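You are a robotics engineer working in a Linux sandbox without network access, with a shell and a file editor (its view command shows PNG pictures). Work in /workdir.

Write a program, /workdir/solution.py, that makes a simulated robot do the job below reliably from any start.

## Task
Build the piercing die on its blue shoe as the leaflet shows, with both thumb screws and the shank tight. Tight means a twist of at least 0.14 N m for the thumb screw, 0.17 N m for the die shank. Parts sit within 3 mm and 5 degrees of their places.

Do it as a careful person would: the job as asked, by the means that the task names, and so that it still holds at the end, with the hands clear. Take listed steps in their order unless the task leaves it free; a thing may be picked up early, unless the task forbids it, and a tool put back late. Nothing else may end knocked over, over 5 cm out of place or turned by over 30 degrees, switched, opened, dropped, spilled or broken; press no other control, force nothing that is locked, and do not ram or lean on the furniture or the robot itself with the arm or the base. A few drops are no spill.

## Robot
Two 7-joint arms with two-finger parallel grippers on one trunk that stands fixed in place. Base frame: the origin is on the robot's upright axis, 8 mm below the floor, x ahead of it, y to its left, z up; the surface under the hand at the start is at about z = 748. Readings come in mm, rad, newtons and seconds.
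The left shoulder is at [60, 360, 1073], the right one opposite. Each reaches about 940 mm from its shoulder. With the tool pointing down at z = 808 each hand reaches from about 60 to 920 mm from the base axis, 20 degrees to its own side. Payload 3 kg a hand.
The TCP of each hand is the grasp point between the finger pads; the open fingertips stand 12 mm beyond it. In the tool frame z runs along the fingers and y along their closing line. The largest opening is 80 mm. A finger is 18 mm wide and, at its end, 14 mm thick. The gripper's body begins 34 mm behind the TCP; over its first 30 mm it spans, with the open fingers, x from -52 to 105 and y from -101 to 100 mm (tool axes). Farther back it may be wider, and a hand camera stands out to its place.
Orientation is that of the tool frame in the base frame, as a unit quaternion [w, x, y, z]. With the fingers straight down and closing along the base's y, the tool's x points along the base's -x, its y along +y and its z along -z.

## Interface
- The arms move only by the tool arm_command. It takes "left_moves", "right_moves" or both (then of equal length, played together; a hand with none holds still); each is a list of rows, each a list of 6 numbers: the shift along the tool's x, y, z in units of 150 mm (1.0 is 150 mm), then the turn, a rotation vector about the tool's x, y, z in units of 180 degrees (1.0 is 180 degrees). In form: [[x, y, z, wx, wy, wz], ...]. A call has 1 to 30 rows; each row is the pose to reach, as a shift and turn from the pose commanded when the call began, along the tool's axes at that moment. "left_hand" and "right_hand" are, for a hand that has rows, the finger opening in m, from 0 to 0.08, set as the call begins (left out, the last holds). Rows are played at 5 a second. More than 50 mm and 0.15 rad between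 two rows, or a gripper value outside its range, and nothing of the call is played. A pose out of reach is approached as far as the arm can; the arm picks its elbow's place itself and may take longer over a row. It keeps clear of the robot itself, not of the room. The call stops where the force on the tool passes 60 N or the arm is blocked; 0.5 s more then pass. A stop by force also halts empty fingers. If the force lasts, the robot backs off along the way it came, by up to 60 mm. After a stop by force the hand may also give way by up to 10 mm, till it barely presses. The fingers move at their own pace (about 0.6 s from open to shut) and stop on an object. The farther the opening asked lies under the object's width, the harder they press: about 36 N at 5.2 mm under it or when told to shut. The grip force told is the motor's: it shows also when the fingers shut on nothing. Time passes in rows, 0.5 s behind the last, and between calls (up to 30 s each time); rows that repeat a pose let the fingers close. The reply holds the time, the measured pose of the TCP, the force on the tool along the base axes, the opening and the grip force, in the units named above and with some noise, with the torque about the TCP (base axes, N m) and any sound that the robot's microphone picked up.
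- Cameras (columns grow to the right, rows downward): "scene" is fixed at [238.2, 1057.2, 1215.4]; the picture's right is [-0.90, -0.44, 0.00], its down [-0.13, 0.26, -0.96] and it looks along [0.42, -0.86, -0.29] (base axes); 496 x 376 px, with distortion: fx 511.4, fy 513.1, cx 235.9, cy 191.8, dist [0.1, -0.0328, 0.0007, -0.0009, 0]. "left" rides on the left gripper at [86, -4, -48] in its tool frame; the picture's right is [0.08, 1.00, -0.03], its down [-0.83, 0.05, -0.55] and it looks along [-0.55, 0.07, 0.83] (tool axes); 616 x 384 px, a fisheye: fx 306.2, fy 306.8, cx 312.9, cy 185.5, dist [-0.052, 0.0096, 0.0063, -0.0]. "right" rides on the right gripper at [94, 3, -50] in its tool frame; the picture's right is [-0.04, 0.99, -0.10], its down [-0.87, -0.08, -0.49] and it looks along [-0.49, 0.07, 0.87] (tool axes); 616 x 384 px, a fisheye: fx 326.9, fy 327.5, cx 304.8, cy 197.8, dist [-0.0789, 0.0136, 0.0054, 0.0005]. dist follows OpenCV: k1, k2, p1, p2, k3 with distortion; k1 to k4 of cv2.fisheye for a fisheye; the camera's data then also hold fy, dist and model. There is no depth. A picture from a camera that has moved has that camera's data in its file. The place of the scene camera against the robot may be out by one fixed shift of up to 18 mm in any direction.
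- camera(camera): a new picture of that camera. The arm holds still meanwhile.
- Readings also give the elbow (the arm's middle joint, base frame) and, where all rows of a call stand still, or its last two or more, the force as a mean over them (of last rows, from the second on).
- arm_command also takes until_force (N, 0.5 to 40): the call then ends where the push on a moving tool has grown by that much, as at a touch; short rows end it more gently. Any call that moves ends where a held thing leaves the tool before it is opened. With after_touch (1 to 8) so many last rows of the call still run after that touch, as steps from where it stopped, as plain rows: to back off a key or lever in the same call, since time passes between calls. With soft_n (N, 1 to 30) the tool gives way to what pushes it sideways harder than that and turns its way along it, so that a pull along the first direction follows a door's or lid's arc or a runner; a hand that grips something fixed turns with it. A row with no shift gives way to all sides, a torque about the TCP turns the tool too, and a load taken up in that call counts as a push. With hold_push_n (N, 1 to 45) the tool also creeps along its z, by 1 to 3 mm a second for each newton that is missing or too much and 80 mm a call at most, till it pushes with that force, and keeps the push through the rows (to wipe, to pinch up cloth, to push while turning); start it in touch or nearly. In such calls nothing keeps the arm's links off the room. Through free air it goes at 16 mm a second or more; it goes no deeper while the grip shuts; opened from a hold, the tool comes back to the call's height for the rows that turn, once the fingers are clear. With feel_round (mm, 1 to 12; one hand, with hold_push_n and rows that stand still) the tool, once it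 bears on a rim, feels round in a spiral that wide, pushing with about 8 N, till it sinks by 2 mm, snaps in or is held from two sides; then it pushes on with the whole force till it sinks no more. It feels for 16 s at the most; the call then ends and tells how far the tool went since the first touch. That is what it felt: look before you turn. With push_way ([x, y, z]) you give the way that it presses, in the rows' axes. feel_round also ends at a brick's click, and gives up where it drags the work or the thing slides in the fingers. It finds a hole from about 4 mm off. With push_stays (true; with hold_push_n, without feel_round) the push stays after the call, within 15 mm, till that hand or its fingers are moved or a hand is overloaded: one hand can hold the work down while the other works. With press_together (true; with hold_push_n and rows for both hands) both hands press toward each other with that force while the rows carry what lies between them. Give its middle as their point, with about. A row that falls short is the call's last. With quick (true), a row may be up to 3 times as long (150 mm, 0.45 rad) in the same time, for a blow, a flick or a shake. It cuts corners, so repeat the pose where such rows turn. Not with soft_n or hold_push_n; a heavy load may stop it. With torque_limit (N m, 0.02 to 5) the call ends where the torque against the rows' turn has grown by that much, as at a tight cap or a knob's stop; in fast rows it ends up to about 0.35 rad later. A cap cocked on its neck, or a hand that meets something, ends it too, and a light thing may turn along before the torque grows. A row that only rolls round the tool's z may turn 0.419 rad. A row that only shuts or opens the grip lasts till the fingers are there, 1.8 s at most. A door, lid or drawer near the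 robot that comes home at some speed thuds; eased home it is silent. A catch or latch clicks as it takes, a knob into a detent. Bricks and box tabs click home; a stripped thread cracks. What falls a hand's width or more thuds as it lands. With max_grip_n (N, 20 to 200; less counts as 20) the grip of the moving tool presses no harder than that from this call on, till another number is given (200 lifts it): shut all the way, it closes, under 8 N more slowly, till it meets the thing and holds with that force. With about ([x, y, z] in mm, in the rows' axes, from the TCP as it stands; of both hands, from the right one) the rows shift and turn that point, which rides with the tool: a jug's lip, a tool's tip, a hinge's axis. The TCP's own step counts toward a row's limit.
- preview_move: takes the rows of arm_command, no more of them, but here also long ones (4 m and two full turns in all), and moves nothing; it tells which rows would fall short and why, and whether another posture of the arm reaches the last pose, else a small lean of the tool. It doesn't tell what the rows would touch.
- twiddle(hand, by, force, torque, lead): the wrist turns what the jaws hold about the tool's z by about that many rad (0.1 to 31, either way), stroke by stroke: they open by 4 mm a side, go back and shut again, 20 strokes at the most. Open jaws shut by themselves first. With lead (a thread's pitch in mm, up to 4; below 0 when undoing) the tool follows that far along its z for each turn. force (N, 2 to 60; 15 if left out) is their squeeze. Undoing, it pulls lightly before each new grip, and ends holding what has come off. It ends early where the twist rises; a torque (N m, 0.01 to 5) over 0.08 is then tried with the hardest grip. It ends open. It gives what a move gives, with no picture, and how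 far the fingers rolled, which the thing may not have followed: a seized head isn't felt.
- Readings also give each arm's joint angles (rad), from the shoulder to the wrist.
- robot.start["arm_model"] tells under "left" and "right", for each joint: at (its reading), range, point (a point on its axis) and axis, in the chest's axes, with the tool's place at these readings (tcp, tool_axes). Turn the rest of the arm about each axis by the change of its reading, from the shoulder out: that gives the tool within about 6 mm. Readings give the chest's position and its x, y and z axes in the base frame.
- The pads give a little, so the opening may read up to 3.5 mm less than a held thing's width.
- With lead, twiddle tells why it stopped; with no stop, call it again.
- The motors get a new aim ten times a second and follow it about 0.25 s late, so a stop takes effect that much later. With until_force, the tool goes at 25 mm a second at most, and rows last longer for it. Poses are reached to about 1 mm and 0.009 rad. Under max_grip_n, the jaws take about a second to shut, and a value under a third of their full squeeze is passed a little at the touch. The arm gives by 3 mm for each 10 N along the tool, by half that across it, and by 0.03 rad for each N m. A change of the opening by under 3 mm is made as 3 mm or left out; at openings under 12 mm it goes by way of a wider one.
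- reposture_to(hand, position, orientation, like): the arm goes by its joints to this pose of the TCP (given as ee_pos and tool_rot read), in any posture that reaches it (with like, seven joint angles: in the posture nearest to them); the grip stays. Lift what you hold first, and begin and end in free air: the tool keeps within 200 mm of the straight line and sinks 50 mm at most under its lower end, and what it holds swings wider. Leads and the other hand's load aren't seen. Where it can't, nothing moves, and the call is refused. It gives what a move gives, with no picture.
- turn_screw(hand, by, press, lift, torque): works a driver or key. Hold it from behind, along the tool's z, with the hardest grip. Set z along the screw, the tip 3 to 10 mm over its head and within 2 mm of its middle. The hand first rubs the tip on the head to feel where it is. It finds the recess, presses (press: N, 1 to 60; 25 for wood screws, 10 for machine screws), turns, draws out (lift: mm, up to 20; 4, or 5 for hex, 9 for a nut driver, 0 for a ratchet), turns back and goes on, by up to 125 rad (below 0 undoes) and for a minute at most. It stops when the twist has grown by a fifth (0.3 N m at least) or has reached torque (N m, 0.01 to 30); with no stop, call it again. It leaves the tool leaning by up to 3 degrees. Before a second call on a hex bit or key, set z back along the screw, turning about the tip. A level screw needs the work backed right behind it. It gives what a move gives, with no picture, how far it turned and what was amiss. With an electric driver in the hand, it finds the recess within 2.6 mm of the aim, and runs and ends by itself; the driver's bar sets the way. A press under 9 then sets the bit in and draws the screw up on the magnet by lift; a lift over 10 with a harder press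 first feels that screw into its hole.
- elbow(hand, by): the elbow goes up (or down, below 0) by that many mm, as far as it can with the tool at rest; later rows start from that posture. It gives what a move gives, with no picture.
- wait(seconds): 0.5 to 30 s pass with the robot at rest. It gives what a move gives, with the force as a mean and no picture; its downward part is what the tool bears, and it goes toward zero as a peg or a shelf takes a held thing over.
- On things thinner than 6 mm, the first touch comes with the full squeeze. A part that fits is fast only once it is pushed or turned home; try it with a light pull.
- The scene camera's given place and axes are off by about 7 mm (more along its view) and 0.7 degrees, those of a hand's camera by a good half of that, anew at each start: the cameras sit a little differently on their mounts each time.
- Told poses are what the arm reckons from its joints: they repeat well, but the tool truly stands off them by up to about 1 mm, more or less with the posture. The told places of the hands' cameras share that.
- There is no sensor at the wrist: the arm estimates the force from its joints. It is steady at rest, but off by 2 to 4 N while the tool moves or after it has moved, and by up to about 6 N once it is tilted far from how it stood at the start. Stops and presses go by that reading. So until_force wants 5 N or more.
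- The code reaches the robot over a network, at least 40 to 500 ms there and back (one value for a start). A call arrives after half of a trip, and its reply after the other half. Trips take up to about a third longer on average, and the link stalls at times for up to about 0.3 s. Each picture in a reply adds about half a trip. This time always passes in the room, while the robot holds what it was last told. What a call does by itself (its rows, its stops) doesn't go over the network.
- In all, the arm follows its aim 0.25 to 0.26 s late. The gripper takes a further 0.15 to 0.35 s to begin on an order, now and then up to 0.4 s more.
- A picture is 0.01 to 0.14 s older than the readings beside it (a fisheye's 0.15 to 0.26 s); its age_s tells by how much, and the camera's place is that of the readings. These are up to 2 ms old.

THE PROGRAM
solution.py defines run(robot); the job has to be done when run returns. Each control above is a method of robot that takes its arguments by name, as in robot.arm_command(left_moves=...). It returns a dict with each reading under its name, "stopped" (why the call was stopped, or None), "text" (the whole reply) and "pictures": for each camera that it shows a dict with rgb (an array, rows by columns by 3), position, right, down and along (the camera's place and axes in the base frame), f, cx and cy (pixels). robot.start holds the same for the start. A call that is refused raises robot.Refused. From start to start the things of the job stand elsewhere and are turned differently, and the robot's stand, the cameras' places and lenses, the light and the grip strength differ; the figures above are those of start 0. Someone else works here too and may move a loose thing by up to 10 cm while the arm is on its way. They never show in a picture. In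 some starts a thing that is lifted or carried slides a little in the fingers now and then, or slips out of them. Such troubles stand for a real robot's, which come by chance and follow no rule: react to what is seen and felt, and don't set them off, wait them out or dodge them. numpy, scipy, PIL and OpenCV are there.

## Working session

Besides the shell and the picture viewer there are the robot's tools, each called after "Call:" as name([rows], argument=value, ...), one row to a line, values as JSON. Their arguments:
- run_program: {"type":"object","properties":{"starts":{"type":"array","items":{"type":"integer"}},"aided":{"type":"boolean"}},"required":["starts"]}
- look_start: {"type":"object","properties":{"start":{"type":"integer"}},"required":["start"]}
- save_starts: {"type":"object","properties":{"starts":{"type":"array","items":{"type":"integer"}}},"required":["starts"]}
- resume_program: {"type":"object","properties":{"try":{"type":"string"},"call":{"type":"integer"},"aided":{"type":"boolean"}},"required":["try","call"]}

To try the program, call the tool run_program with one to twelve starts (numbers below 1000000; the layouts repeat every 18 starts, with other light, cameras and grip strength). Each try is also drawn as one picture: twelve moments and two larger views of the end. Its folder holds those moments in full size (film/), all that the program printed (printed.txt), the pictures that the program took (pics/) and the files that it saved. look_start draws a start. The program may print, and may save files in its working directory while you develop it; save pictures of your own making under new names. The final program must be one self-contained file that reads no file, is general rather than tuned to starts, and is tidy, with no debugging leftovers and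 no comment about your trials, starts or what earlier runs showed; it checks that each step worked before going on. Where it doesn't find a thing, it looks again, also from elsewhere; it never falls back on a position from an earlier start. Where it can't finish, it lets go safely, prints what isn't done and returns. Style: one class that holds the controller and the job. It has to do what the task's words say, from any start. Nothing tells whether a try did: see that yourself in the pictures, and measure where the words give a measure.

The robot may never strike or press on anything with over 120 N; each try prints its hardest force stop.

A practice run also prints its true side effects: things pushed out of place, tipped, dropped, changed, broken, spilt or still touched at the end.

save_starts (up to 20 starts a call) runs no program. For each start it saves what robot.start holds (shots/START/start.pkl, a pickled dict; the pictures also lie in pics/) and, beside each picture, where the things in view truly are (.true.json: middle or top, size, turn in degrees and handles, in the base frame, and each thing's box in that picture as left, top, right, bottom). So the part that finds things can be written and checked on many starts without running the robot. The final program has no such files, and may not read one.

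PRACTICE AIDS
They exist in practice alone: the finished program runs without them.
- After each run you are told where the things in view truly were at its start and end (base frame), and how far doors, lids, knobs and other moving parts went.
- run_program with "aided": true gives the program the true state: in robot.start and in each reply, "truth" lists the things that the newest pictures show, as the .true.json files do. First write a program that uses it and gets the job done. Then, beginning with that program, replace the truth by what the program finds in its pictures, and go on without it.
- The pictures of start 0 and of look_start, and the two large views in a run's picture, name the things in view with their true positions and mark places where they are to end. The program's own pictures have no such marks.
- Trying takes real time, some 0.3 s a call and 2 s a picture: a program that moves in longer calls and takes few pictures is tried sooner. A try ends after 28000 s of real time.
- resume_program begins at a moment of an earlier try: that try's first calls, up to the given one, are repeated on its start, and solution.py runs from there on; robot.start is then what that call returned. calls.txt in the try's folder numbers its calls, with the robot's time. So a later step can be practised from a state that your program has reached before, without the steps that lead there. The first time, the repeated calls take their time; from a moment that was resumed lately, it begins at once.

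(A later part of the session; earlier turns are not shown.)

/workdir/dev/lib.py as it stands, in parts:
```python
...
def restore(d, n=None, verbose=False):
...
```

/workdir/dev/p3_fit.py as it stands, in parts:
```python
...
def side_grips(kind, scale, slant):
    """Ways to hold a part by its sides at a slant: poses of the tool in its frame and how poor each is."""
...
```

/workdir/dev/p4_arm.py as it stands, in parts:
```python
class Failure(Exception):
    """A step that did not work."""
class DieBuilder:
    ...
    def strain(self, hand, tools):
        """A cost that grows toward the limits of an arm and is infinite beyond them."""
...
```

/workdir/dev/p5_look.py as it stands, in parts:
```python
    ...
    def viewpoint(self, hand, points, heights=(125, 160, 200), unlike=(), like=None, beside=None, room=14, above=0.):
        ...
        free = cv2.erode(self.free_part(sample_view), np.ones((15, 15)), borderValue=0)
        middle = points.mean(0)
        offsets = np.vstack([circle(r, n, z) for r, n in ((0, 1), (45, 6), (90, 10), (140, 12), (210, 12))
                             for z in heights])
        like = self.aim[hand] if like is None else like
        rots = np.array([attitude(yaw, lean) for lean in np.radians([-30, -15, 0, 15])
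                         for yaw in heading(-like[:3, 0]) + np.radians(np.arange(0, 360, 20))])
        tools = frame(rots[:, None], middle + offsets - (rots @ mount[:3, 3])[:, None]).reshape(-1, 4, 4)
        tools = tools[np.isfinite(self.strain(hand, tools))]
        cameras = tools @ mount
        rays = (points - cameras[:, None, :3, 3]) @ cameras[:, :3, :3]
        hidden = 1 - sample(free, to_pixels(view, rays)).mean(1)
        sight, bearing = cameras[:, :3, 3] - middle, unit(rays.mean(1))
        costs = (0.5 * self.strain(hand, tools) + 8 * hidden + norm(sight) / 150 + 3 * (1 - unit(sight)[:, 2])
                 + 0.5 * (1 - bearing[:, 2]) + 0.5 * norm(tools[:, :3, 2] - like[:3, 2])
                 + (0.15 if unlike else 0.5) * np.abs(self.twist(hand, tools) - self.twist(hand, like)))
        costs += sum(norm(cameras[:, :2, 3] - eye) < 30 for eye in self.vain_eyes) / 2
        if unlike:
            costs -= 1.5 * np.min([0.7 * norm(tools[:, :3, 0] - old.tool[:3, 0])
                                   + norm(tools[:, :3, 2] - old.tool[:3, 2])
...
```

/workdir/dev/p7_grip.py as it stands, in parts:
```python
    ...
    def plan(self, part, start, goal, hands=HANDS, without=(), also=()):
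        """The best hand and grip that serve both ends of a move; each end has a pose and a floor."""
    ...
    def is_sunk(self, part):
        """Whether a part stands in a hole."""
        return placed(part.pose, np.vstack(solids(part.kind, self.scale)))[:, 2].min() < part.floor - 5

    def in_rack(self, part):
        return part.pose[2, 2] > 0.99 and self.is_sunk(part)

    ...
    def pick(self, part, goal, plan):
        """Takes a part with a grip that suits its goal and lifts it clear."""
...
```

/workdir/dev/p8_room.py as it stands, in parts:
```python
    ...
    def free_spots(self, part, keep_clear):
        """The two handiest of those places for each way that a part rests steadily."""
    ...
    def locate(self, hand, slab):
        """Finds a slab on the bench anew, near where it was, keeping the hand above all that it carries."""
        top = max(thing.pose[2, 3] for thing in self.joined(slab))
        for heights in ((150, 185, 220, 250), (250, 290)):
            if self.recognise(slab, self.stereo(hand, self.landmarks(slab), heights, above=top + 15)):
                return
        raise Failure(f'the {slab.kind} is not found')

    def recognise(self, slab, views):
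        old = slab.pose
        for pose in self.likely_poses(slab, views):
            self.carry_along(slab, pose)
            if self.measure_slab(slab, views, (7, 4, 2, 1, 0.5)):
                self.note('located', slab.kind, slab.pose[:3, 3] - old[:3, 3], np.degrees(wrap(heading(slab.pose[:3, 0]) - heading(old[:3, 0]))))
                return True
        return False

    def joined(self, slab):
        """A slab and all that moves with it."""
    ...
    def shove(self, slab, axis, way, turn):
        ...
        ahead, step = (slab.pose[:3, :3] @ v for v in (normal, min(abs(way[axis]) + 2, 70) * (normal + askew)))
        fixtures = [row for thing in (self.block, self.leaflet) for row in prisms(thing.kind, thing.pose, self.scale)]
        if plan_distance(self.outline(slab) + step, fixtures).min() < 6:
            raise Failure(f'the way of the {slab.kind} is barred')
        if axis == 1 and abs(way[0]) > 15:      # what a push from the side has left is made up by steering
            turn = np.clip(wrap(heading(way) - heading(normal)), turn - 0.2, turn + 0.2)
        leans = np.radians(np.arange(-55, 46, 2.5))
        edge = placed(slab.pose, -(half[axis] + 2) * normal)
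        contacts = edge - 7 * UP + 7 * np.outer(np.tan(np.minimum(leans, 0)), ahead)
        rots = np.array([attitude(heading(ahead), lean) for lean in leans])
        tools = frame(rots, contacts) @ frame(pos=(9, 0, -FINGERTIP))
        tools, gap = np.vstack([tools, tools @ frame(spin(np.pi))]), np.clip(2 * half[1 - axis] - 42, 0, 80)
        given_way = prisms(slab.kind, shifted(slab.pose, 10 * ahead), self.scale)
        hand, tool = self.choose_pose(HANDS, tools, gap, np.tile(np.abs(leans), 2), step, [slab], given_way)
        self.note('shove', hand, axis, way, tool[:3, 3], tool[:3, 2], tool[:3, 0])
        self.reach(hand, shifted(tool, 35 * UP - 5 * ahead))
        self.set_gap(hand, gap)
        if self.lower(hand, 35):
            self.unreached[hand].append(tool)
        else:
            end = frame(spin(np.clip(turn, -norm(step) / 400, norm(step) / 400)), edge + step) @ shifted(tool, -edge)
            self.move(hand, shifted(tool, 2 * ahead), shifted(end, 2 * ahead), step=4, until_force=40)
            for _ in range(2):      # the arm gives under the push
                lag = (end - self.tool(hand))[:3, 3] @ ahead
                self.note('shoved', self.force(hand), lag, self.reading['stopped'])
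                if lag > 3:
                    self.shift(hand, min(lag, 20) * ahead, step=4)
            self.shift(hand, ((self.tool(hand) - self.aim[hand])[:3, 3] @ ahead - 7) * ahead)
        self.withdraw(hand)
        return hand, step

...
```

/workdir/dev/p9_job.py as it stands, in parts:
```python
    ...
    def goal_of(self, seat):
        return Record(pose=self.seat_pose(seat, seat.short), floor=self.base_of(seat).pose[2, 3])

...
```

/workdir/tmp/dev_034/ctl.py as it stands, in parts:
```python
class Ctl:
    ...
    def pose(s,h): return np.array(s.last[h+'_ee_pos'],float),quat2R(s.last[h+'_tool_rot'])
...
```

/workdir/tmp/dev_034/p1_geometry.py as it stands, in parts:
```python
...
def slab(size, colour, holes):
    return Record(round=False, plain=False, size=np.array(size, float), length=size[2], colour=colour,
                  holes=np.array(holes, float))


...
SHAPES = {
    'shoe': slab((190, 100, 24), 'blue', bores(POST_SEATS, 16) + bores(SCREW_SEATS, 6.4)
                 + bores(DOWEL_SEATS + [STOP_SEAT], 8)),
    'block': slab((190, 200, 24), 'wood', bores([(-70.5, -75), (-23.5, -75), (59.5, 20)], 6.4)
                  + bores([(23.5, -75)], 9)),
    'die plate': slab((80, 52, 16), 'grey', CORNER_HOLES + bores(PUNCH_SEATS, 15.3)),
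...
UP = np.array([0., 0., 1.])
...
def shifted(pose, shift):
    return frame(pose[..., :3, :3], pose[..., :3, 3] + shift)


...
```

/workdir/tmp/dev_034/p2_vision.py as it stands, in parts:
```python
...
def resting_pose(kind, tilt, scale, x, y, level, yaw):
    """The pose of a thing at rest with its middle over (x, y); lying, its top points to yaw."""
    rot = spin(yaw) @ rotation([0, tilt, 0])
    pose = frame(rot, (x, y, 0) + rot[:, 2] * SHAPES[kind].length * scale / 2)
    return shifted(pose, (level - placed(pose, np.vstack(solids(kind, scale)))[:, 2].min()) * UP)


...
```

```bash
cd /workdir; python - <<'E'
p='/workdir/dev/p8_room.py'; s=open(p).read()
s=s.replace('''        contacts = edge - 7 * UP + 7 * np.outer(np.tan(np.minimum(leans, 0)), ahead)
''','''        depths = np.maximum((SHAPES[slab.kind].length - 9) * np.cos(leans) ** 2 * (leans <= 0), 7)
        contacts = edge + depths[:, None] * (np.outer(np.tan(np.minimum(leans, 0)), ahead) - UP)
''')
s=s.replace("shifted(end, 2 * ahead), step=4, until_force=40)","shifted(end, 2 * ahead), step=4)")
s=s.replace("@ ahead - 7) * ahead)","@ ahead - 7) * ahead + 5 * UP)")
s=s.replace('''        raise Failure(f'the {slab.kind} is not found')
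''','''        if slab is not self.shoe:
            slab.last, slab.pose = slab.pose[:3, 3], None
        raise Failure(f'the {slab.kind} is not found')
''')
s=s.replace('''                return True
        return False

    def joined''','''                slab.floor, slab.ground = self.level, []
                return True
        return False

    def joined''')
open(p,'w').write(s)
p='/workdir/dev/p7_grip.py'; s=open(p).read()
s=s.replace("return part.pose[2, 2] > 0.99 and self.is_sunk(part)","return SHAPES[part.kind].round and part.pose[2, 2] > 0.99 and self.is_sunk(part)")
open(p,'w').write(s)
p='/workdir/dev/p5_look.py'; s=open(p).read()
s=s.replace('''        tools = tools[np.isfinite(self.strain(hand, tools))]
''','''        tools = tools[np.isfinite(self.strain(hand, tools))]
        if not len(tools):
            raise Failure(f'{middle.round()} is too far for the {hand} camera')
''')
open(p,'w').write(s)
E
cat > tmp/t41.py <<'E'
exec(open('/workdir/dev/lib.py').read())
import time
b=restore('runs/035_start1032',1044); seat=b.seats[14]; part=next(p for p in b.parts if p.pose is None)
part.pose=resting_pose('punch',np.pi/2,b.scale,625,418,b.level+23.5,-0.1); part.floor=b.level+23.5
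goal=b.goal_of(seat); f=lambda p:p and (p.hand,round(p.cost,1),p.pick[:3,2],p.width)
print(f(b.plan(part,part,part)))
for s in b.free_spots(part,()): print(s.pose[:2,3].round(),s.pose[:2,2],f(b.plan(part,part,s)),f(b.plan(part,s,goal)))
for sl in (30,37.5,45,52.5,60):
    t,c=side_grips('punch',b.scale,np.radians(sl)); print(sl,len(t),c[:1])
E
python tmp/t41.py
```

```text
('left', np.float64(1.8), array([ 0., -0., -1.]), np.float64(45.15752352626509))
[613. 209.] [1. 0.] ('left', np.float64(1.8), array([ 0., -0., -1.]), np.float64(45.15752352626509)) None
[613. 239.] [1. 0.] ('left', np.float64(1.8), array([ 0., -0., -1.]), np.float64(45.15752352626509)) None
[531. 523.] [0.71 0.71] ('left', np.float64(1.8), array([ 0., -0., -1.]), np.float64(45.15752352626509)) None
[606. 225.] [0.71 0.71] ('left', np.float64(1.8), array([ 0., -0., -1.]), np.float64(45.15752352626509)) None
[575. 232.] [0. 1.] ('left', np.float64(1.8), array([ 0., -0., -1.]), np.float64(45.15752352626509)) None
[500. 530.] [0. 1.] ('left', np.float64(1.8), array([ 0., -0., -1.]), np.float64(45.15752352626509)) None
[559. 240.] [-0.71  0.71] ('left', np.float64(1.9), array([ 0., -0., -1.]), np.float64(45.15752352626509)) None
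[499. 523.] [-0.71  0.71] ('left', np.float64(1.8), array([ 0., -0., -1.]), np.float64(45.15752352626509)) None
[492. 507.] [-1.  0.] ('left', np.float64(1.9), array([ 0., -0., -1.]), np.float64(45.15752352626509)) None
[567. 209.] [-1.  0.] ('left', np.float64(2.2), array([ 0., -0., -1.]), np.float64(45.15752352626509)) None
[499. 491.] [-0.71 -0.71] ('left', np.float64(2.3), array([ 0., -0., -1.]), np.float64(45.15752352626509)) None
[574. 193.] [-0.71 -0.71] ('left', np.float64(4.1), array([-0.7 ,  0.07, -0.71]), np.float64(10.79853823454165)) None
[500. 485.] [-0. -1.] ('left', np.float64(2.4), array([ 0., -0., -1.]), np.float64(45.15752352626509)) None
[575. 202.] [-0. -1.] ('left', np.float64(2.0), array([ 0., -0., -1.]), np.float64(45.15752352626509)) None
[591. 208.] [ 0.71 -0.71] ('left', np.float64(1.8), array([ 0., -0., -1.]), np.float64(45.15752352626509)) None
[531. 491.] [ 0.71 -0.71] ('left', np.float64(1.9), array([ 0., -0., -1.]), np.float64(45.15752352626509)) None
30 112 [2.78]
37.5 114 [2.99]
45 111 [3.24]
52.5 115 [3.51]
60 116 [3.81]
```

```bash
cd /workdir && ls && ls dev && wc -l dev/p*.py && cat final.sh build.sh && ls -t | head
```

```text
__pycache__
build.sh
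dev
final.sh
hard
lg
lgr
pics
runs
shots
solution.py
start0
tmp
base.py
ctl.py
debug.py
lib.py
p1_geometry.py
p2_vision.py
p3_fit.py
p4_arm.py
p5_look.py
p6_survey.py
p7_grip.py
p8_room.py
p9_job.py
sheet.py
t_cling.py
t_cling2.py
t_close.py
t_job.py
t_plumb.py
t_post.py
t_slip.py
t_survey.py
t_tw.py
   186 dev/p1_geometry.py
   245 dev/p2_vision.py
   289 dev/p3_fit.py
   361 dev/p4_arm.py
    85 dev/p5_look.py
   304 dev/p6_survey.py
   173 dev/p7_grip.py
   274 dev/p8_room.py
   325 dev/p9_job.py
  2242 total
#!/bin/sh
cd /workdir && { cat dev/p[1-9]*.py | grep -v -E '^\s*self\.(note|checkpoint)\(|^        old = slab.pose$'; printf '\n\ndef run(robot):\n    DieBuilder(robot).run()\n'; } > solution.py
python -m py_compile solution.py && wc -l solution.py
#!/bin/sh
# usage: build.sh test_file [run_dir call]
cd /workdir && cat dev/p[1-9]*.py dev/debug.py dev/$1 > solution.py
if [ -n "$2" ]; then python -c "
import base64,zlib,sys
print('RESUME =',base64.b64encode(zlib.compress(open('runs/$2/c/%04d.pkl'%$3,'rb').read())))" >> solution.py; fi
python -m py_compile solution.py && wc -l solution.py
tmp
runs
__pycache__
solution.py
dev
final.sh
hard
lgr
lg
```

```bash
cd /workdir && cat dev/p1_geometry.py && cat dev/p7_grip.py
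```

```text
"""Builds the piercing die D-33 with two arms, their hand cameras and their sense of force.

Lengths are in mm and angles in rad. A thing's frame lies in the middle of its upper face or
end, with z pointing out of it. The sizes below are nominal: one common scale is measured on
the shoe.
"""
from contextlib import suppress
from functools import cache, partial, reduce
from itertools import product
from types import SimpleNamespace as Record

import cv2
import numpy as np
from scipy.optimize import least_squares, linprog
from scipy.spatial.transform import Rotation

# ---------------------------------------------------------------------------- the parts

POST_SEATS = [(-60, 0), (60, 0)]
DOWEL_SEATS = [(-29, -16), (29, 16)]
SCREW_SEATS = [(-29, 16), (29, -16)]
PUNCH_SEATS = [(-9.5, 0), (9.5, 0)]
STOP_SEAT = (0, 39)
LABEL = np.array([(x, y, 0) for x in range(-26, 27, 2) for y in (-47, -42, -37)])     # at the shoe's front
PIN_SLOTS = [(x, -30) for x in (-70.5, -23.5, 23.5, 70.5)]     # in the wooden block
SLOTS = {'dowel': PIN_SLOTS, 'punch': PIN_SLOTS, 'post': [(-60.5, 20), (-5.5, 20)]}
SLOT_DEPTH = 20


def bores(seats, diameter):
    return [(x, y, diameter / 2) for x, y in seats]


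def slab(size, colour, holes):
    return Record(round=False, plain=False, size=np.array(size, float), length=size[2], colour=colour,
                  holes=np.array(holes, float))


def turned(*steps, bore=0., chamfer=0.8):
    """A round part: from its top down, the (length, diameter, colour) of each step."""
    ends = np.cumsum([0] + [step[0] for step in steps])
    return Record(round=True, length=ends[-1], radius=steps[0][1] / 2, bore=bore / 2, chamfer=chamfer,
                  colour=steps[0][2], plain=len(steps) == 1,
                  steps=[(-a, -b, s[1] / 2, s[2]) for a, b, s in zip(ends, ends[1:], steps)])


CORNER_HOLES = bores(DOWEL_SEATS, 8.4) + bores(SCREW_SEATS, 7)
SHAPES = {
    'shoe': slab((190, 100, 24), 'blue', bores(POST_SEATS, 16) + bores(SCREW_SEATS, 6.4)
                 + bores(DOWEL_SEATS + [STOP_SEAT], 8)),
    'block': slab((190, 200, 24), 'wood', bores([(-70.5, -75), (-23.5, -75), (59.5, 20)], 6.4)
                  + bores([(23.5, -75)], 9)),
    'die plate': slab((80, 52, 16), 'grey', CORNER_HOLES + bores(PUNCH_SEATS, 15.3)),
    'stripper': slab((80, 52, 11), 'grey', CORNER_HOLES + bores(PUNCH_SEATS, 9)),
    'punch plate': slab((156, 44, 14), 'grey', bores(POST_SEATS, 16.6) + bores(PUNCH_SEATS, 11.4)),
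    'top plate': slab((156, 44, 12), 'blue', bores(POST_SEATS, 16.6) + bores([(0, 0)], 7.2)),
    'dowel': turned((41, 8, 'steel')),
    'post': turned((118, 16, 'steel'), chamfer=1.2),
    'punch': turned((4, 11, 'black'), (34, 8, 'black'), (8, 6, 'black'), chamfer=0.3),
    'button': turned((16, 15, 'yellow'), bore=6),
    'stop pin': turned((16, 14, 'red'), (22, 8, 'steel')),
    'spring': turned((64, 27, 'yellow'), bore=19, chamfer=0.3),
    'screw': turned((12, 22, 'yellow'), (5, 10, 'yellow'), (33, 5.4, 'steel')),
    'shank': turned((20, 25, 'steel'), (6, 25, 'black'), (14, 25, 'steel'), (17, 5.4, 'steel'), chamfer=1.5),
}

# The leaflet's steps: the part, its seats and the slab that they are measured from; then, over
# that slab, the height of the seated part's top, the height at which its foot meets the guiding
# hole or pin, and how far short of its seat the fingers may have to let go of it.
STEPS = [
    ('dowel', DOWEL_SEATS, 'shoe', 29, 0, 0),
    ('die plate', [(0, 0)], 'shoe', 16, 29, 0),
    ('button', PUNCH_SEATS, 'die plate', 0, 0, 9),
    ('stop pin', [STOP_SEAT], 'shoe', 26, 0, 0),
    ('stripper', [(0, 0)], 'die plate', 11, 13, 0),
    ('screw', SCREW_SEATS, 'stripper', 17, 0, 12),
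    ('post', POST_SEATS, 'shoe', 98, 0, 0),
    ('spring', POST_SEATS, 'shoe', 64, 98, 8),
    ('punch plate', [(0, 0)], 'shoe', 78, 98, 0),
    ('punch', PUNCH_SEATS, 'punch plate', 0, 0, 12),
    ('top plate', [(0, 0)], 'punch plate', 12, 20, 2),
    ('shank', [(0, 0)], 'top plate', 40, 0, 5),
]
TIGHT = {'screw': 0.14, 'shank': 0.17}     # N m
THREAD_PITCH = 1.
SEARCH_ORDER = [('punch plate', 'top plate'), ('die plate', 'stripper'), ('spring',), ('post',), ('screw',),
                ('stop pin',), ('shank',), ('button',), ('punch',), ('dowel',)]
BENCH_LEVEL = 745.              # roughly
WORK_AREA = (400, -680), (1120, 680)
LEAFLET_HALF_WIDTH = 215
LEAFLET_SLOPE = 0.42            # how far the leaflet leans back for each mm of height

# ---------------------------------------------------------------------------- geometry

HANDS = ('left', 'right')
OTHER = {'left': 'right', 'right': 'left'}
SIDE = {'left': 1, 'right': -1}
UP = np.array([0., 0., 1.])
DOWN = np.diag([-1., 1., -1.])  # the tool with its fingers straight down
FINGERTIP = 12.                 # how far the fingertips stand beyond the TCP


def rotation(vector):
    return Rotation.from_rotvec(vector).as_matrix()


def rotvec(matrix):
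    return Rotation.from_matrix(matrix).as_rotvec()


def spin(angle):
    return rotation(np.multiply.outer(angle, UP))


def attitude(yaw, lean=0., roll=0.):
    """The tool facing yaw, with its fingers leaned that way (camera down) and rolled sideways."""
    return spin(yaw) @ rotation([0, -lean, 0]) @ rotation([roll, 0, 0]) @ DOWN


def wrap(angle):
    return (angle + np.pi) % (2 * np.pi) - np.pi


def norm(v):
    return np.linalg.norm(v, axis=-1)


def unit(v):
    return v / np.maximum(norm(v), 1e-9)[..., None]


def heading(v):
    return np.arctan2(v[..., 1], v[..., 0])


def ramp(x, low, high):
    return np.clip((x - low) / (high - low), 0, 1)


def frame(rot=np.eye(3), pos=(0, 0, 0)):
    """A pose, or a stack of poses, as 4 x 4 matrices."""
    pose = np.zeros(np.broadcast_shapes(np.shape(rot)[:-2], np.shape(pos)[:-1]) + (4, 4))
    pose[..., :3, :3], pose[..., :3, 3], pose[..., 3, 3] = rot, pos, 1
    return pose


def shifted(pose, shift):
    return frame(pose[..., :3, :3], pose[..., :3, 3] + shift)


def placed(pose, points):
    return np.asarray(points, float) @ pose[:3, :3].T + pose[:3, 3]


def circle(radius, count, z=0.):
    a = np.arange(count) * 2 * np.pi / count
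    return np.c_[radius * np.cos(a), radius * np.sin(a), np.full(count, z)]


def lattice(xs, ys, zs=(0.,)):
    return np.array(list(product(xs, ys, zs)), float).reshape(-1, 3)


def span(low, high, step):
    return np.linspace(low, high, int(np.ceil(abs(high - low) / step)) + 1)


def around(point, reach):
    return point[:2] - reach, point[:2] + reach


def rim(half_x, half_y, step, z=0.):
    return np.vstack([lattice(span(-half_x, half_x, step), (-half_y, half_y), [z]),
                      lattice((-half_x, half_x), span(-half_y, half_y, step)[1:-1], [z])])


def hand_boxes(gap):
    """The hand as boxes (x range, y range, z range) in the tool frame, pads first."""
    g = gap / 2
    finger = [((-9, 9), (g, g + 14), (-7, FINGERTIP)), ((-10, 10), (g + 8, g + 19), (-15, -7)),
              ((-11, 11), (g + 10, g + 26), (-34, -15))]
    boxes = [(x, sorted((s * y[0], s * y[1])), z) for x, y, z in finger for s in (1, -1)]
    return boxes + [((-22, 22), (-102, 102), (-50, -34)), ((-32, 32), (-104, 104), (-110, -50)),
                    ((-53, -22), (-17, 17), (-82, -45)), ((32, 80), (-10, 10), (-100, -66)),
                    ((74, 112), (-20, 20), (-86, -46))]


    # ------------------------------------------------------------------------ choosing a grip

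    def fingertip_height(self, tools, gap):
        corners = lattice((-9, 9), (-gap / 2 - 14, gap / 2 + 14), (-7, FINGERTIP))
        return tools[..., 2, 3] + (tools[..., 2, :3] @ corners.T).min(-1)

    def is_handy(self, kind, tools, gap, floor, lean=MOST_LEAN):
        """Whether the fingers close about level, point down steeply enough and stay off a floor."""
        return ((np.abs(tools[..., 2, 1]) < (0.1 if SHAPES[kind].round else 0.6)) & (tools[..., 2, 2] < -np.cos(lean))
                & (self.fingertip_height(tools, gap) > floor + 1))

    def plan(self, part, start, goal, hands=HANDS, without=(), also=()):
        """The best hand and grip that serve both ends of a move; each end has a pose and a floor."""
        obstacles = self.obstacles([part, *without], also)
        lying = max(abs(end.pose[2, 2]) for end in (start, goal)) < 0.5
        for grips in (square_grips, skew_grips)[:1 + lying]:
            plans = [self.plan_with(hand, part.kind, family, (start, goal), obstacles)
                     for hand, family in product(hands, grips(part.kind, self.scale))]
            if any(plans):
                return min(filter(None, plans), key=lambda plan: plan.cost)
        return None

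    def plan_with(self, hand, kind, family, ends, obstacles):
        def best_of(group):
            """The few best grips of a group that are handy at both ends, by end and turn of the part."""
            tools = np.stack([end.pose @ turns @ group[0][:, None] for end in ends], 1)
            handy = self.is_handy(kind, tools, family.width, np.array([[end.floor] for end in ends]), PLANNED_LEAN)
            best = np.flatnonzero(handy.any(2).all(1))[:GRIPS_PER_SLANT]
            return tools[best], handy[best], group[1][best]

        def with_room(end, i):
            poses = tools[i, end]
            return self.cheapest(strains[i, end], lambda j: self.crowding(hand, poses[j], bodies[end], obstacles))

        turns = symmetries(kind)
        bodies = hand_points(family.opening), hand_points(family.width + RELEASE_OPENING)
        tools, handy, costs = map(np.concatenate, zip(*map(best_of, family.groups)))
        strains = np.where(handy, self.strain(hand, tools), np.inf)
        least = strains.min(2).sum(1)
        i, cost = self.cheapest(costs + least, lambda i: with_room(0, i)[1] + with_room(1, i)[1] - least[i])
        if i is None:
            return None
        pick, place = (tools[i, end, with_room(end, i)[0]] for end in (0, 1))
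        return Record(hand=hand, width=family.width, opening=family.opening, pick=pick, place=place, cost=cost)

    # ------------------------------------------------------------------------ picking

    def landmarks(self, thing):
        """Points of a thing that a picture of it should show."""
        points = placed(thing.pose, np.vstack(solids(thing.kind, self.scale)))[::3]
        return points[points[:, 2] > points[:, 2].max() - 30]

    def stereo(self, hand, points, heights=(100, 125, 155, 190), **wishes):
        first = self.look(hand, points, heights=heights, **wishes)
        return [first, self.look(hand, points, heights=heights, beside=first, **wishes)]

    def inspect(self, hand, part, like=None):
        """Measures a loose part from close by; it is taken for lost where it is not seen."""
        views = self.stereo(hand, self.landmarks(part), like=like)
        expected, least = part.pose, 0.45
        if not self.is_sunk(part):
            part.pose = None
            here = Record(area=around(expected[:3, 3], 130), floor=part.floor, ground=part.ground, thing=None)
            self.find_parts(views, [here], [part])
        if part.pose is None:
            part.pose, least = expected, 0.65
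        if SHAPES[part.kind].plain and part.pose[:3, 2] @ expected[:3, 2] < -0.5:
            part.pose = tilted(part.kind, part.pose, self.scale, (np.pi, 0, 0))
        self.confirm(part, views, (3, 1.5, 0.7, 0.4), least)
        return views

    def is_sunk(self, part):
        """Whether a part stands in a hole."""
        return placed(part.pose, np.vstack(solids(part.kind, self.scale)))[:, 2].min() < part.floor - 5

    def in_rack(self, part):
        return SHAPES[part.kind].round and part.pose[2, 2] > 0.99 and self.is_sunk(part)

    def confirm(self, part, views, windows, least=0.45):
        views = self.bare(views, self.landmarks(part)[:, 2].max(), part.ground, [part])
        result = self.fit_resting(views, part.kind, part.pose, part.floor - 1, windows)
        self.note('confirm', part.kind, result.support, np.array(result.supports), result.pose[:3, 3], result.pose[:3, 3] - part.pose[:3, 3])
        part.pose = result.pose
        if result.support < least or result.supports[-1] < 0.35:
            part.last, part.pose = part.pose[:3, 3], None
            raise Failure(f'the {part.kind} is no longer where it was')

    def pick(self, part, goal, plan):
        """Takes a part with a grip that suits its goal and lifts it clear."""
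        hand = plan.hand
        views = self.inspect(hand, part, plan.pick)
        plan = self.plan(part, part, goal, [hand])
        if plan is None:
            raise Failure(f'no grip serves the {part.kind} as it lies')
        width = part.width = plan.width
        part.grip = np.linalg.inv(plan.pick) @ part.pose
        self.note('plan', part.kind, hand, plan.cost, part.grip[:3, 3], plan.pick[:3, 2], plan.place[:3, 2])
        rise = self.landmarks(part)[:, 2].max() - self.fingertip_height(plan.pick, width)
        self.reach(hand, shifted(plan.pick, (rise + 25) * UP))
        self.confirm(part, views + [self.picture(hand)], (1.5, 0.7, 0.4))
        self.set_gap(hand, plan.opening)
        for height, tolerance in ((rise + 3, 1), (0, 0.6)):
            self.settle(hand, part.grip[:3, 3], part.pose[:3, 3] + height * UP, tolerance)
            if placed(self.tool(hand), part.grip[:3, 3])[2] > part.pose[2, 3] + height + 1.5:
                self.unreached[hand].append(plan.pick)
                raise Failure(f'the fingers met something over the {part.kind}')
        part.grip[[0, 2], 3] = (np.linalg.inv(self.tool(hand)) @ part.pose)[[0, 2], 3]
        self.set_gap(hand, 0)
        self.note('grip', self.gap(hand), width, part.grip[:3, 3], self.force(hand))
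        if not width - 4 < self.gap(hand) < plan.opening - PICK_OPENING + 1:
            self.unreached[hand].append(plan.pick)
            self.set_gap(hand, plan.opening)
            raise Failure(f'the fingers did not get the {part.kind}')
        self.held[hand] = part
        self.shift(hand, 35 * UP, step=8)

    def release(self, hand):
        """Lets a part go and rises. A slab can cling to a pad, so the fingers then feel for it."""
        part, self.held[hand] = self.held[hand], None
        self.set_gap(hand, max(part.width, self.gap(hand)) + RELEASE_OPENING)
        self.rise(hand)
        if not SHAPES[part.kind].round:
            self.set_gap(hand, 0)
            if self.gap(hand) > part.width - 6:
                self.held[hand] = part
                raise Failure(f'the {part.kind} clings to a finger')
        self.set_gap(hand, 80)

    def rise(self, hand):
        """Goes up until there is room for the open hand."""
        body, obstacles = np.vstack([hand_points(40), hand_points(80), self.load_points(hand)]), self.obstacles()
        rises = (rise for rise in range(40, 160, 10)
                 if self.clearance(hand, shifted(self.tool(hand), rise * UP), body, obstacles) > 14)
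        self.shift(hand, (self.tool(hand)[2, 3] + next(rises, 160) - self.aim[hand][2, 3]) * UP, step=15)

    def withdraw(self, hand):
        self.rise(hand)
        if self.held[hand] is None:
            self.set_gap(hand, 80)

    def place_pose(self, hand, goal):
        """The best pose of the tool that puts the held part at a goal."""
        part = self.held[hand]
        tools = goal.pose @ symmetries(part.kind) @ np.linalg.inv(part.grip)
        gap = part.width + RELEASE_OPENING
        handy = self.is_handy(part.kind, tools, gap, goal.floor - 1.5)
        return self.choose_pose([hand], tools, gap, np.where(handy, 0, np.inf))[1]

    def carry_over(self, hand, goal, height):
        for _ in range(4):
            if self.travel(hand, shifted(self.place_pose(hand, goal), height * UP)):
                return
        raise Failure(f'the {hand} arm does not get the {self.held[hand].kind} to its place')

    def measure_grip(self, hand, view):
        """Corrects how the held part sits in the fingers, by the least slide that explains a picture."""
        part = self.held[hand]
        view = Record(**{**vars(view), 'free': np.ones_like(view.free)})

        def fitted(down, turn, freedom):
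            pose = shifted(view.tool @ frame(rotation([0, turn, 0])) @ part.grip, -down * UP)
            spread = np.array([2 * freedom, 0.4, 2 * freedom, 0.003, 0.06 * freedom, 0.005, 0])
            result = fit([view], part.kind, pose, self.scale, view.tool, spread, (1.5, 0.7, 0.4))
            result.merit = result.support - 0.015 * abs(down) - 0.6 * abs(turn)
            return result

        expected = fitted(0, 0, 0.15)
        slid = max((fitted(down, turn, 1) for down, turn in product((0, 3, 6, -3), (0, 0.1, -0.1, 0.2, -0.2))),
                   key=lambda result: result.merit)
        self.note('in hand', part.kind, expected.support, slid.support, (np.linalg.inv(view.tool) @ slid.pose)[:3, 3] - part.grip[:3, 3], np.degrees(rotvec(view.tool[:3, :3].T @ slid.pose[:3, :3] @ part.grip[:3, :3].T))[1])
        if slid.merit > max(expected.support + 0.25, 0.55):
            part.grip = np.linalg.inv(view.tool) @ slid.pose
```

```bash
cd /workdir && cat dev/p8_room.py
```

```text
    # ------------------------------------------------------------------------ making room

    def bench_places(self, part, tilt, keep_clear=()):
        """For each yaw of a resting part: its pose at the origin, the places with room for it and their costs."""
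        shape, here, middle = SHAPES[part.kind], part.pose[:3, 3], self.shoe.pose[1, 3]
        across = span(min(here[1], middle - 400), max(here[1], middle + 420), 15)
        grid = lattice(span(440, 830, 15), across, [self.level])
        obstacles = self.obstacles([part], keep_clear)
        to_tall = plan_distance(grid, obstacles[obstacles[:, 6] > self.level + 45]).min(1)
        costs, body = norm(grid - here) / 400 - ramp(to_tall, 40, 140), np.vstack(solids(part.kind, self.scale))[::3]
        if not shape.round:
            body = np.vstack([body, np.unique(body * (1, 0, 0), axis=0)])
        for yaw in np.radians(range(0, 360, 45) if tilt == np.pi / 2 else [0] if shape.round else range(0, 180, 45)):
            pose = resting_pose(part.kind, tilt, self.scale, 0, 0, 0, yaw)
            room = np.min([np.minimum(plan_distance(grid + point, obstacles).min(1), self.inland(grid + point) - 15)
                           for point in placed(pose, body)], 0)
            if room.max() > 12:
                yield pose, grid[room > 12], (costs + 2 * (1 - ramp(room, 12, 50)))[room > 12]

    def free_spots(self, part, keep_clear):
        """The two handiest of those places for each way that a part rests steadily."""
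        for tilt in steady_tilts(part.kind):
            for pose, places, costs in self.bench_places(part, tilt, keep_clear):
                strains = {hand: np.minimum(self.strain(hand, frame(DOWN, places)), 3) for hand in HANDS}
                costs += strains[self.nearer_hand(part.pose[:3, 3])]
                for i in {costs.argmin(), (costs + sum(strains.values())).argmin()}:
                    yield Record(pose=shifted(pose, places[i]), floor=self.level)

    def stopover(self, part, goal, keep_clear=()):
        """The best place to put a part down on its way to a goal, with the plan that takes it there."""
        best = None
        for spot in self.free_spots(part, keep_clear):
            there = self.plan(part, part, spot)
            onward = there and self.plan(part, spot, goal or spot)
            if onward and (best is None or there.cost + onward.cost < best.cost):
                best = Record(spot=spot, plan=there, cost=there.cost + onward.cost, onward=onward.cost)
        return best

    def set_down(self, hand, spot):
        part = self.held[hand]
        self.carry_over(hand, spot, 25)
        if not self.lower(hand, 40):
            raise Failure(f'the {part.kind} does not come to rest on the bench')
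        part.pose, part.floor, part.ground = spot.pose, self.level, []
        self.note('set down', part.kind, spot.pose[:3, 3], placed(self.tool(hand), part.grip[:3, 3]) - spot.pose[:3, 3])
        self.release(hand)

    def spot_for(self, hand):
        """The best place on the bench for what a hand holds, in any way that its grip allows."""
        part = self.held[hand]
        gap, holds = part.width + RELEASE_OPENING, symmetries(part.kind) @ np.linalg.inv(part.grip)
        for tilt, drop in product(steady_tilts(part.kind) + [0], (1.5, 10)):
            options = [(shifted(tool, places), costs) for pose, places, costs in self.bench_places(part, tilt)
                       for tool in pose @ holds if self.is_handy(part.kind, tool, gap, -drop)]
            if options:
                with suppress(Failure):
                    tools, costs = map(np.concatenate, zip(*options))
                    _, tool = self.choose_pose([hand], tools, gap, costs)
                    return Record(pose=tool @ part.grip, floor=self.level - drop)
        raise Failure(f'there is no place to put the {part.kind} down')

    def relay(self, part, stopover):
        self.pick(part, stopover.spot, stopover.plan)
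        self.set_down(stopover.plan.hand, stopover.spot)

    def locate(self, hand, slab):
        """Finds a slab on the bench anew, near where it was, keeping the hand above all that it carries."""
        top = max(thing.pose[2, 3] for thing in self.joined(slab))
        for heights in ((150, 185, 220, 250), (250, 290)):
            if self.recognise(slab, self.stereo(hand, self.landmarks(slab), heights, above=top + 15)):
                return
        if slab is not self.shoe:
            slab.last, slab.pose = slab.pose[:3, 3], None
        raise Failure(f'the {slab.kind} is not found')

    def recognise(self, slab, views):
        old = slab.pose
        for pose in self.likely_poses(slab, views):
            self.carry_along(slab, pose)
            if self.measure_slab(slab, views, (7, 4, 2, 1, 0.5)):
                self.note('located', slab.kind, slab.pose[:3, 3] - old[:3, 3], np.degrees(wrap(heading(slab.pose[:3, 0]) - heading(old[:3, 0]))))
                slab.floor, slab.ground = self.level, []
                return True
        return False

    def joined(self, slab):
        """A slab and all that moves with it."""
        die = [self.shoe, *(seat.part for seat in self.seats if seat.part)]
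        rack = [self.block, *(part for part in self.loose_parts() if part.pose is not None and self.in_rack(part))]
        return next(group for group in (die, rack, [slab]) if any(slab is thing for thing in group))

    def carry_along(self, slab, pose):
        motion = pose @ np.linalg.inv(slab.pose)
        for thing in self.joined(slab):
            thing.pose, thing.missed = motion @ thing.pose, False

    def touch_pose(self, slab, hands=HANDS):
        """The hand, pose and opening with which the fingertips stand just over a slab's top."""
        length, width = SHAPES[slab.kind].size[:2] * self.scale
        gap = max(width - 40, 0)
        options = lattice(np.linspace(-0.5, 0.5, 5) * (length - width), np.radians(np.arange(0, 360, 10)),
                          np.radians(np.arange(-50, 51, 5)))
        rots = np.array([attitude(yaw, lean) for _, yaw, lean in options])
        tips = np.c_[-9 * np.sign(rots[:, 2, 0].round(6)), np.zeros(len(rots)), np.full(len(rots), FINGERTIP)]
        tools = frame(rots, placed(slab.pose, options * (1, 0, 0) + 8 * UP) - np.einsum('nij,nj->ni', rots, tips))
        return *self.choose_pose(hands, tools, gap, np.abs(options) @ (0.012, 0, 1.5)), gap

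    def rub(self, slab, way):
        """Draws a slab along way, in its own axes, with the fingertips pressed on its top."""
        force, stroke = (39, 45) if slab is self.shoe else (16, 90)     # on the heavy shoe they may slip
        step = slab.pose[:3, :3] @ unit(way) * min(norm(way) + 5, stroke)
        hand, tool, gap = self.touch_pose(slab)
        self.note('rub', hand, tool[:3, 3], tool[:3, 2], step)
        self.reach(hand, shifted(tool, 12 * UP))
        self.set_gap(hand, gap)
        if self.lower(hand, 25):
            self.bear_down(hand, force)
            self.shift(hand, step, step=3)
            self.note('rubbed', self.force(hand))
        self.withdraw(hand)
        self.blend_aim(hand)
        return hand, step

    def outline(self, slab):
        return placed(slab.pose, rim(*SHAPES[slab.kind].size[:2] * self.scale / 2, 15))

    def shove(self, slab, axis, way, turn):
        """Moves a slab about along way, in its own axes, and turns it a little, by pushing one of its sides."""
        half = SHAPES[slab.kind].size[:2] * self.scale / 2
        normal = np.sign(way[axis]) * np.eye(3)[axis]
        askew = np.clip(way * (normal == 0) / abs(way[axis]), -SHOVE_SKEW, SHOVE_SKEW)
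        ahead, step = (slab.pose[:3, :3] @ v for v in (normal, min(abs(way[axis]) + 2, 70) * (normal + askew)))
        fixtures = [row for thing in (self.block, self.leaflet) for row in prisms(thing.kind, thing.pose, self.scale)]
        if plan_distance(self.outline(slab) + step, fixtures).min() < 6:
            raise Failure(f'the way of the {slab.kind} is barred')
        if axis == 1 and abs(way[0]) > 15:      # what a push from the side has left is made up by steering
            turn = np.clip(wrap(heading(way) - heading(normal)), turn - 0.2, turn + 0.2)
        leans = np.radians(np.arange(-55, 46, 2.5))
        edge = placed(slab.pose, -(half[axis] + 2) * normal)
        depths = np.maximum((SHAPES[slab.kind].length - 9) * np.cos(leans) ** 2 * (leans <= 0), 7)
        contacts = edge + depths[:, None] * (np.outer(np.tan(np.minimum(leans, 0)), ahead) - UP)
        rots = np.array([attitude(heading(ahead), lean) for lean in leans])
        tools = frame(rots, contacts) @ frame(pos=(9, 0, -FINGERTIP))
        tools, gap = np.vstack([tools, tools @ frame(spin(np.pi))]), np.clip(2 * half[1 - axis] - 42, 0, 80)
        given_way = prisms(slab.kind, shifted(slab.pose, 10 * ahead), self.scale)
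        hand, tool = self.choose_pose(HANDS, tools, gap, np.tile(np.abs(leans), 2), step, [slab], given_way)
        self.note('shove', hand, axis, way, tool[:3, 3], tool[:3, 2], tool[:3, 0])
        self.reach(hand, shifted(tool, 35 * UP - 5 * ahead))
        self.set_gap(hand, gap)
        if self.lower(hand, 35):
            self.unreached[hand].append(tool)
        else:
            end = frame(spin(np.clip(turn, -norm(step) / 400, norm(step) / 400)), edge + step) @ shifted(tool, -edge)
            self.move(hand, shifted(tool, 2 * ahead), shifted(end, 2 * ahead), step=4)
            for _ in range(2):      # the arm gives under the push
                lag = (end - self.tool(hand))[:3, 3] @ ahead
                self.note('shoved', self.force(hand), lag, self.reading['stopped'])
                if lag > 3:
                    self.shift(hand, min(lag, 20) * ahead, step=4)
            self.shift(hand, ((self.tool(hand) - self.aim[hand])[:3, 3] @ ahead - 7) * ahead + 5 * UP)
        self.withdraw(hand)
        return hand, step

    def drag(self, slab, target, tolerance, rubbing):
        """Slides a slab to a target pose: by its top while it follows straight, else by pushing its sides."""
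        hand, expected = self.nearer_hand(slab.pose[:3, 3]), 0
        for _ in range(18):
            before = slab.pose[:3, 3]
            self.locate(hand, slab)
            left, moved = np.linalg.inv(slab.pose) @ target, norm(slab.pose[:3, 3] - before)
            way, turn = left[:3, 3] * (1, 1, 0), heading(left[:3, 0])
            needed = np.abs(way[:2]) > (8 + 0.1 * abs(way[1]), 8)
            ways = [partial(self.shove, slab, axis, way, turn) for axis in np.flatnonzero(needed)]
            if not rubbing and moved < 0.2 * expected:
                ways.reverse()
            rubbing = rubbing and moved >= 0.5 * expected and abs(turn) < 0.12
            ways.insert(0 if rubbing else len(ways), partial(self.rub, slab, way))
            for push in ways if norm(way) > tolerance else ():
                with suppress(Failure):
                    self.note('push', push.func.__name__, push.args[1:3])
                    hand, step = push()
                    expected = norm(step)
                    break
            else:
                break
        self.note('SLID', slab.kind, way, np.degrees(turn))
        if norm(way) > tolerance + 22:
            raise Failure(f'the {slab.kind} does not slide to its place')

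    def remoteness(self, points):
        """For each hand, a cost of working at points; it grows with the lean that they call for."""
        distance = np.array([norm(points[..., :2] - self.shoulder[hand][:2]) for hand in HANDS])
        return (np.maximum(distance - 755, 0) / 35) ** 2

    def slide(self, slab, shifts, costs, surcharge=lambda i: 0):
        """Slides a slab by the best one of some shifts, after clearing its way of loose parts."""
        outline = self.outline(slab)
        swept = [outline + share * shifts[:, None] for share in np.linspace(0.1, 1, 10)]

        def comes_near(thing, margin):
            rows = prisms(thing.kind, thing.pose, self.scale)[:4]
            nearest = np.min([plan_distance(stage, rows).min((1, 2)) for stage in swept], 0)
            return nearest < min(margin, plan_distance(outline, rows).min() - 3)

        costs = costs + norm(shifts) / 40 + 100 * (self.inland(swept[-1]).min(1) < min(30, self.inland(outline).min()))
        fixtures = [thing for thing in (self.shoe, self.block, self.leaflet) if thing is not slab]
        costs += 100 * sum(comes_near(thing, 35) for thing in fixtures)
        crossed = [(part, comes_near(part, 18)) for part in self.loose_parts() if part is not slab]
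        best, _ = self.cheapest(costs + 2.5 * sum(near for _, near in crossed), surcharge)
        if best is None:
            raise Failure(f'there is no way to slide the {slab.kind}')
        self.note('site', slab.kind, shifts[best], slab.pose[:3, 3] + shifts[best])
        lane = [row[:5] + (20, row[6]) for share in np.linspace(0, 1, 6)
                for row in prisms(slab.kind, shifted(slab.pose, share * shifts[best]), self.scale)]
        self.clear_away([part for part, near in crossed if near[best]], lane)
        if norm(shifts[best]) > 12:
            self.drag(slab, shifted(slab.pose, shifts[best]), 12, True)

    def clear_away(self, parts, area):
        for part in sorted(parts, key=lambda part: -part.pose[2, 3]):
            stopover = self.stopover(part, None, area)
            if stopover is None:
                self.free_up(part)
                raise Failure(f'the {part.kind} is still in the way')
            self.relay(part, stopover)

    def free_up(self, part):
        """Makes room for gripping a part: a slab is slid, and the neighbours of a round part are put aside."""
        if not SHAPES[part.kind].round:
            shifts = lattice(np.arange(-260, 61, 20), np.arange(-200, 201, 20))

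            def grip_cost(i):
                spot = Record(pose=shifted(part.pose, shifts[i]), floor=self.level)
                plan = self.plan(part, spot, spot)
                return plan.cost - 1 if plan else np.inf

            remote = self.remoteness(part.pose[:3, 3] + shifts).min(0)
            return self.slide(part, shifts, np.where(norm(shifts) > 25, remote, np.inf), grip_cost)
        others = [other for other in self.loose_parts() if other is not part]
        plan = self.plan(part, part, part, without=others)
        if plan is None:
            raise Failure(f'no hand gets at the {part.kind}')
        body = hand_points(plan.opening)
        self.clear_away([other for other in others if other.pose[2, 3] > part.pose[2, 3] and self.clearance(
            plan.hand, plan.pick, body, np.array(prisms(other.kind, other.pose, self.scale))) < 8],
                        [(*part.pose[:2, 3], 0, 0, 0, 170, self.level)])

    def bring_shoe_near(self):
        """Slides the shoe to where the hands get each part to its seat with the least ado."""
        shifts = lattice(np.arange(-240, 41, 10), np.arange(-200, 201, 10))
        sideways, forward, _ = np.abs(shifts @ self.shoe.pose[:3, :3]).T
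        costs = 4 * ramp(sideways - SHOVE_SKEW * forward, 15, 45)
        for part in self.loose_parts():
            places = [(*seat.place, 0) for seat in self.seats if seat.kind == part.kind]
            seats = placed(self.shoe.pose, np.array(places) * self.scale) + shifts[:, None]
            at_seats, at_part = self.remoteness(seats), self.remoteness(part.pose[:3, 3])
            at_part = np.where(at_part > 7, 100, at_part)[:, None] * (at_part > at_part.min())[:, None]
            direct = (at_seats.max(2) * (1 if SHAPES[part.kind].round else 3) + at_part).min(0)
            costs += np.minimum(direct, 15 if self.in_rack(part) else 4)
            costs += 100 * (at_seats.min(0).max(1) > 0.6) * (part.kind not in ('post', 'spring'))
            if part.kind == 'screw':
                for post in self.loose_parts('post'):
                    costs += 10 * (1 - ramp(norm((seats - post.pose[:3, 3])[..., :2]).min(1), 120, 140))
        self.slide(self.shoe, shifts, costs)

    def fetch_from_behind(self):
        """Brings forward the parts that the arms would hardly get at once the die has grown."""
        def hampered(part):
            now, later = (self.plan(part, part, part, without=posts, also=rows) for rows in ((), die))
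            return later is None or later.cost > max(now.cost + 0.1, 3.5)

        die, posts = prisms('top plate', shifted(self.shoe.pose, 115 * UP), self.scale), self.loose_parts('post')
        self.clear_away([part for part in self.loose_parts() if not self.in_rack(part) and hampered(part)], die)
```

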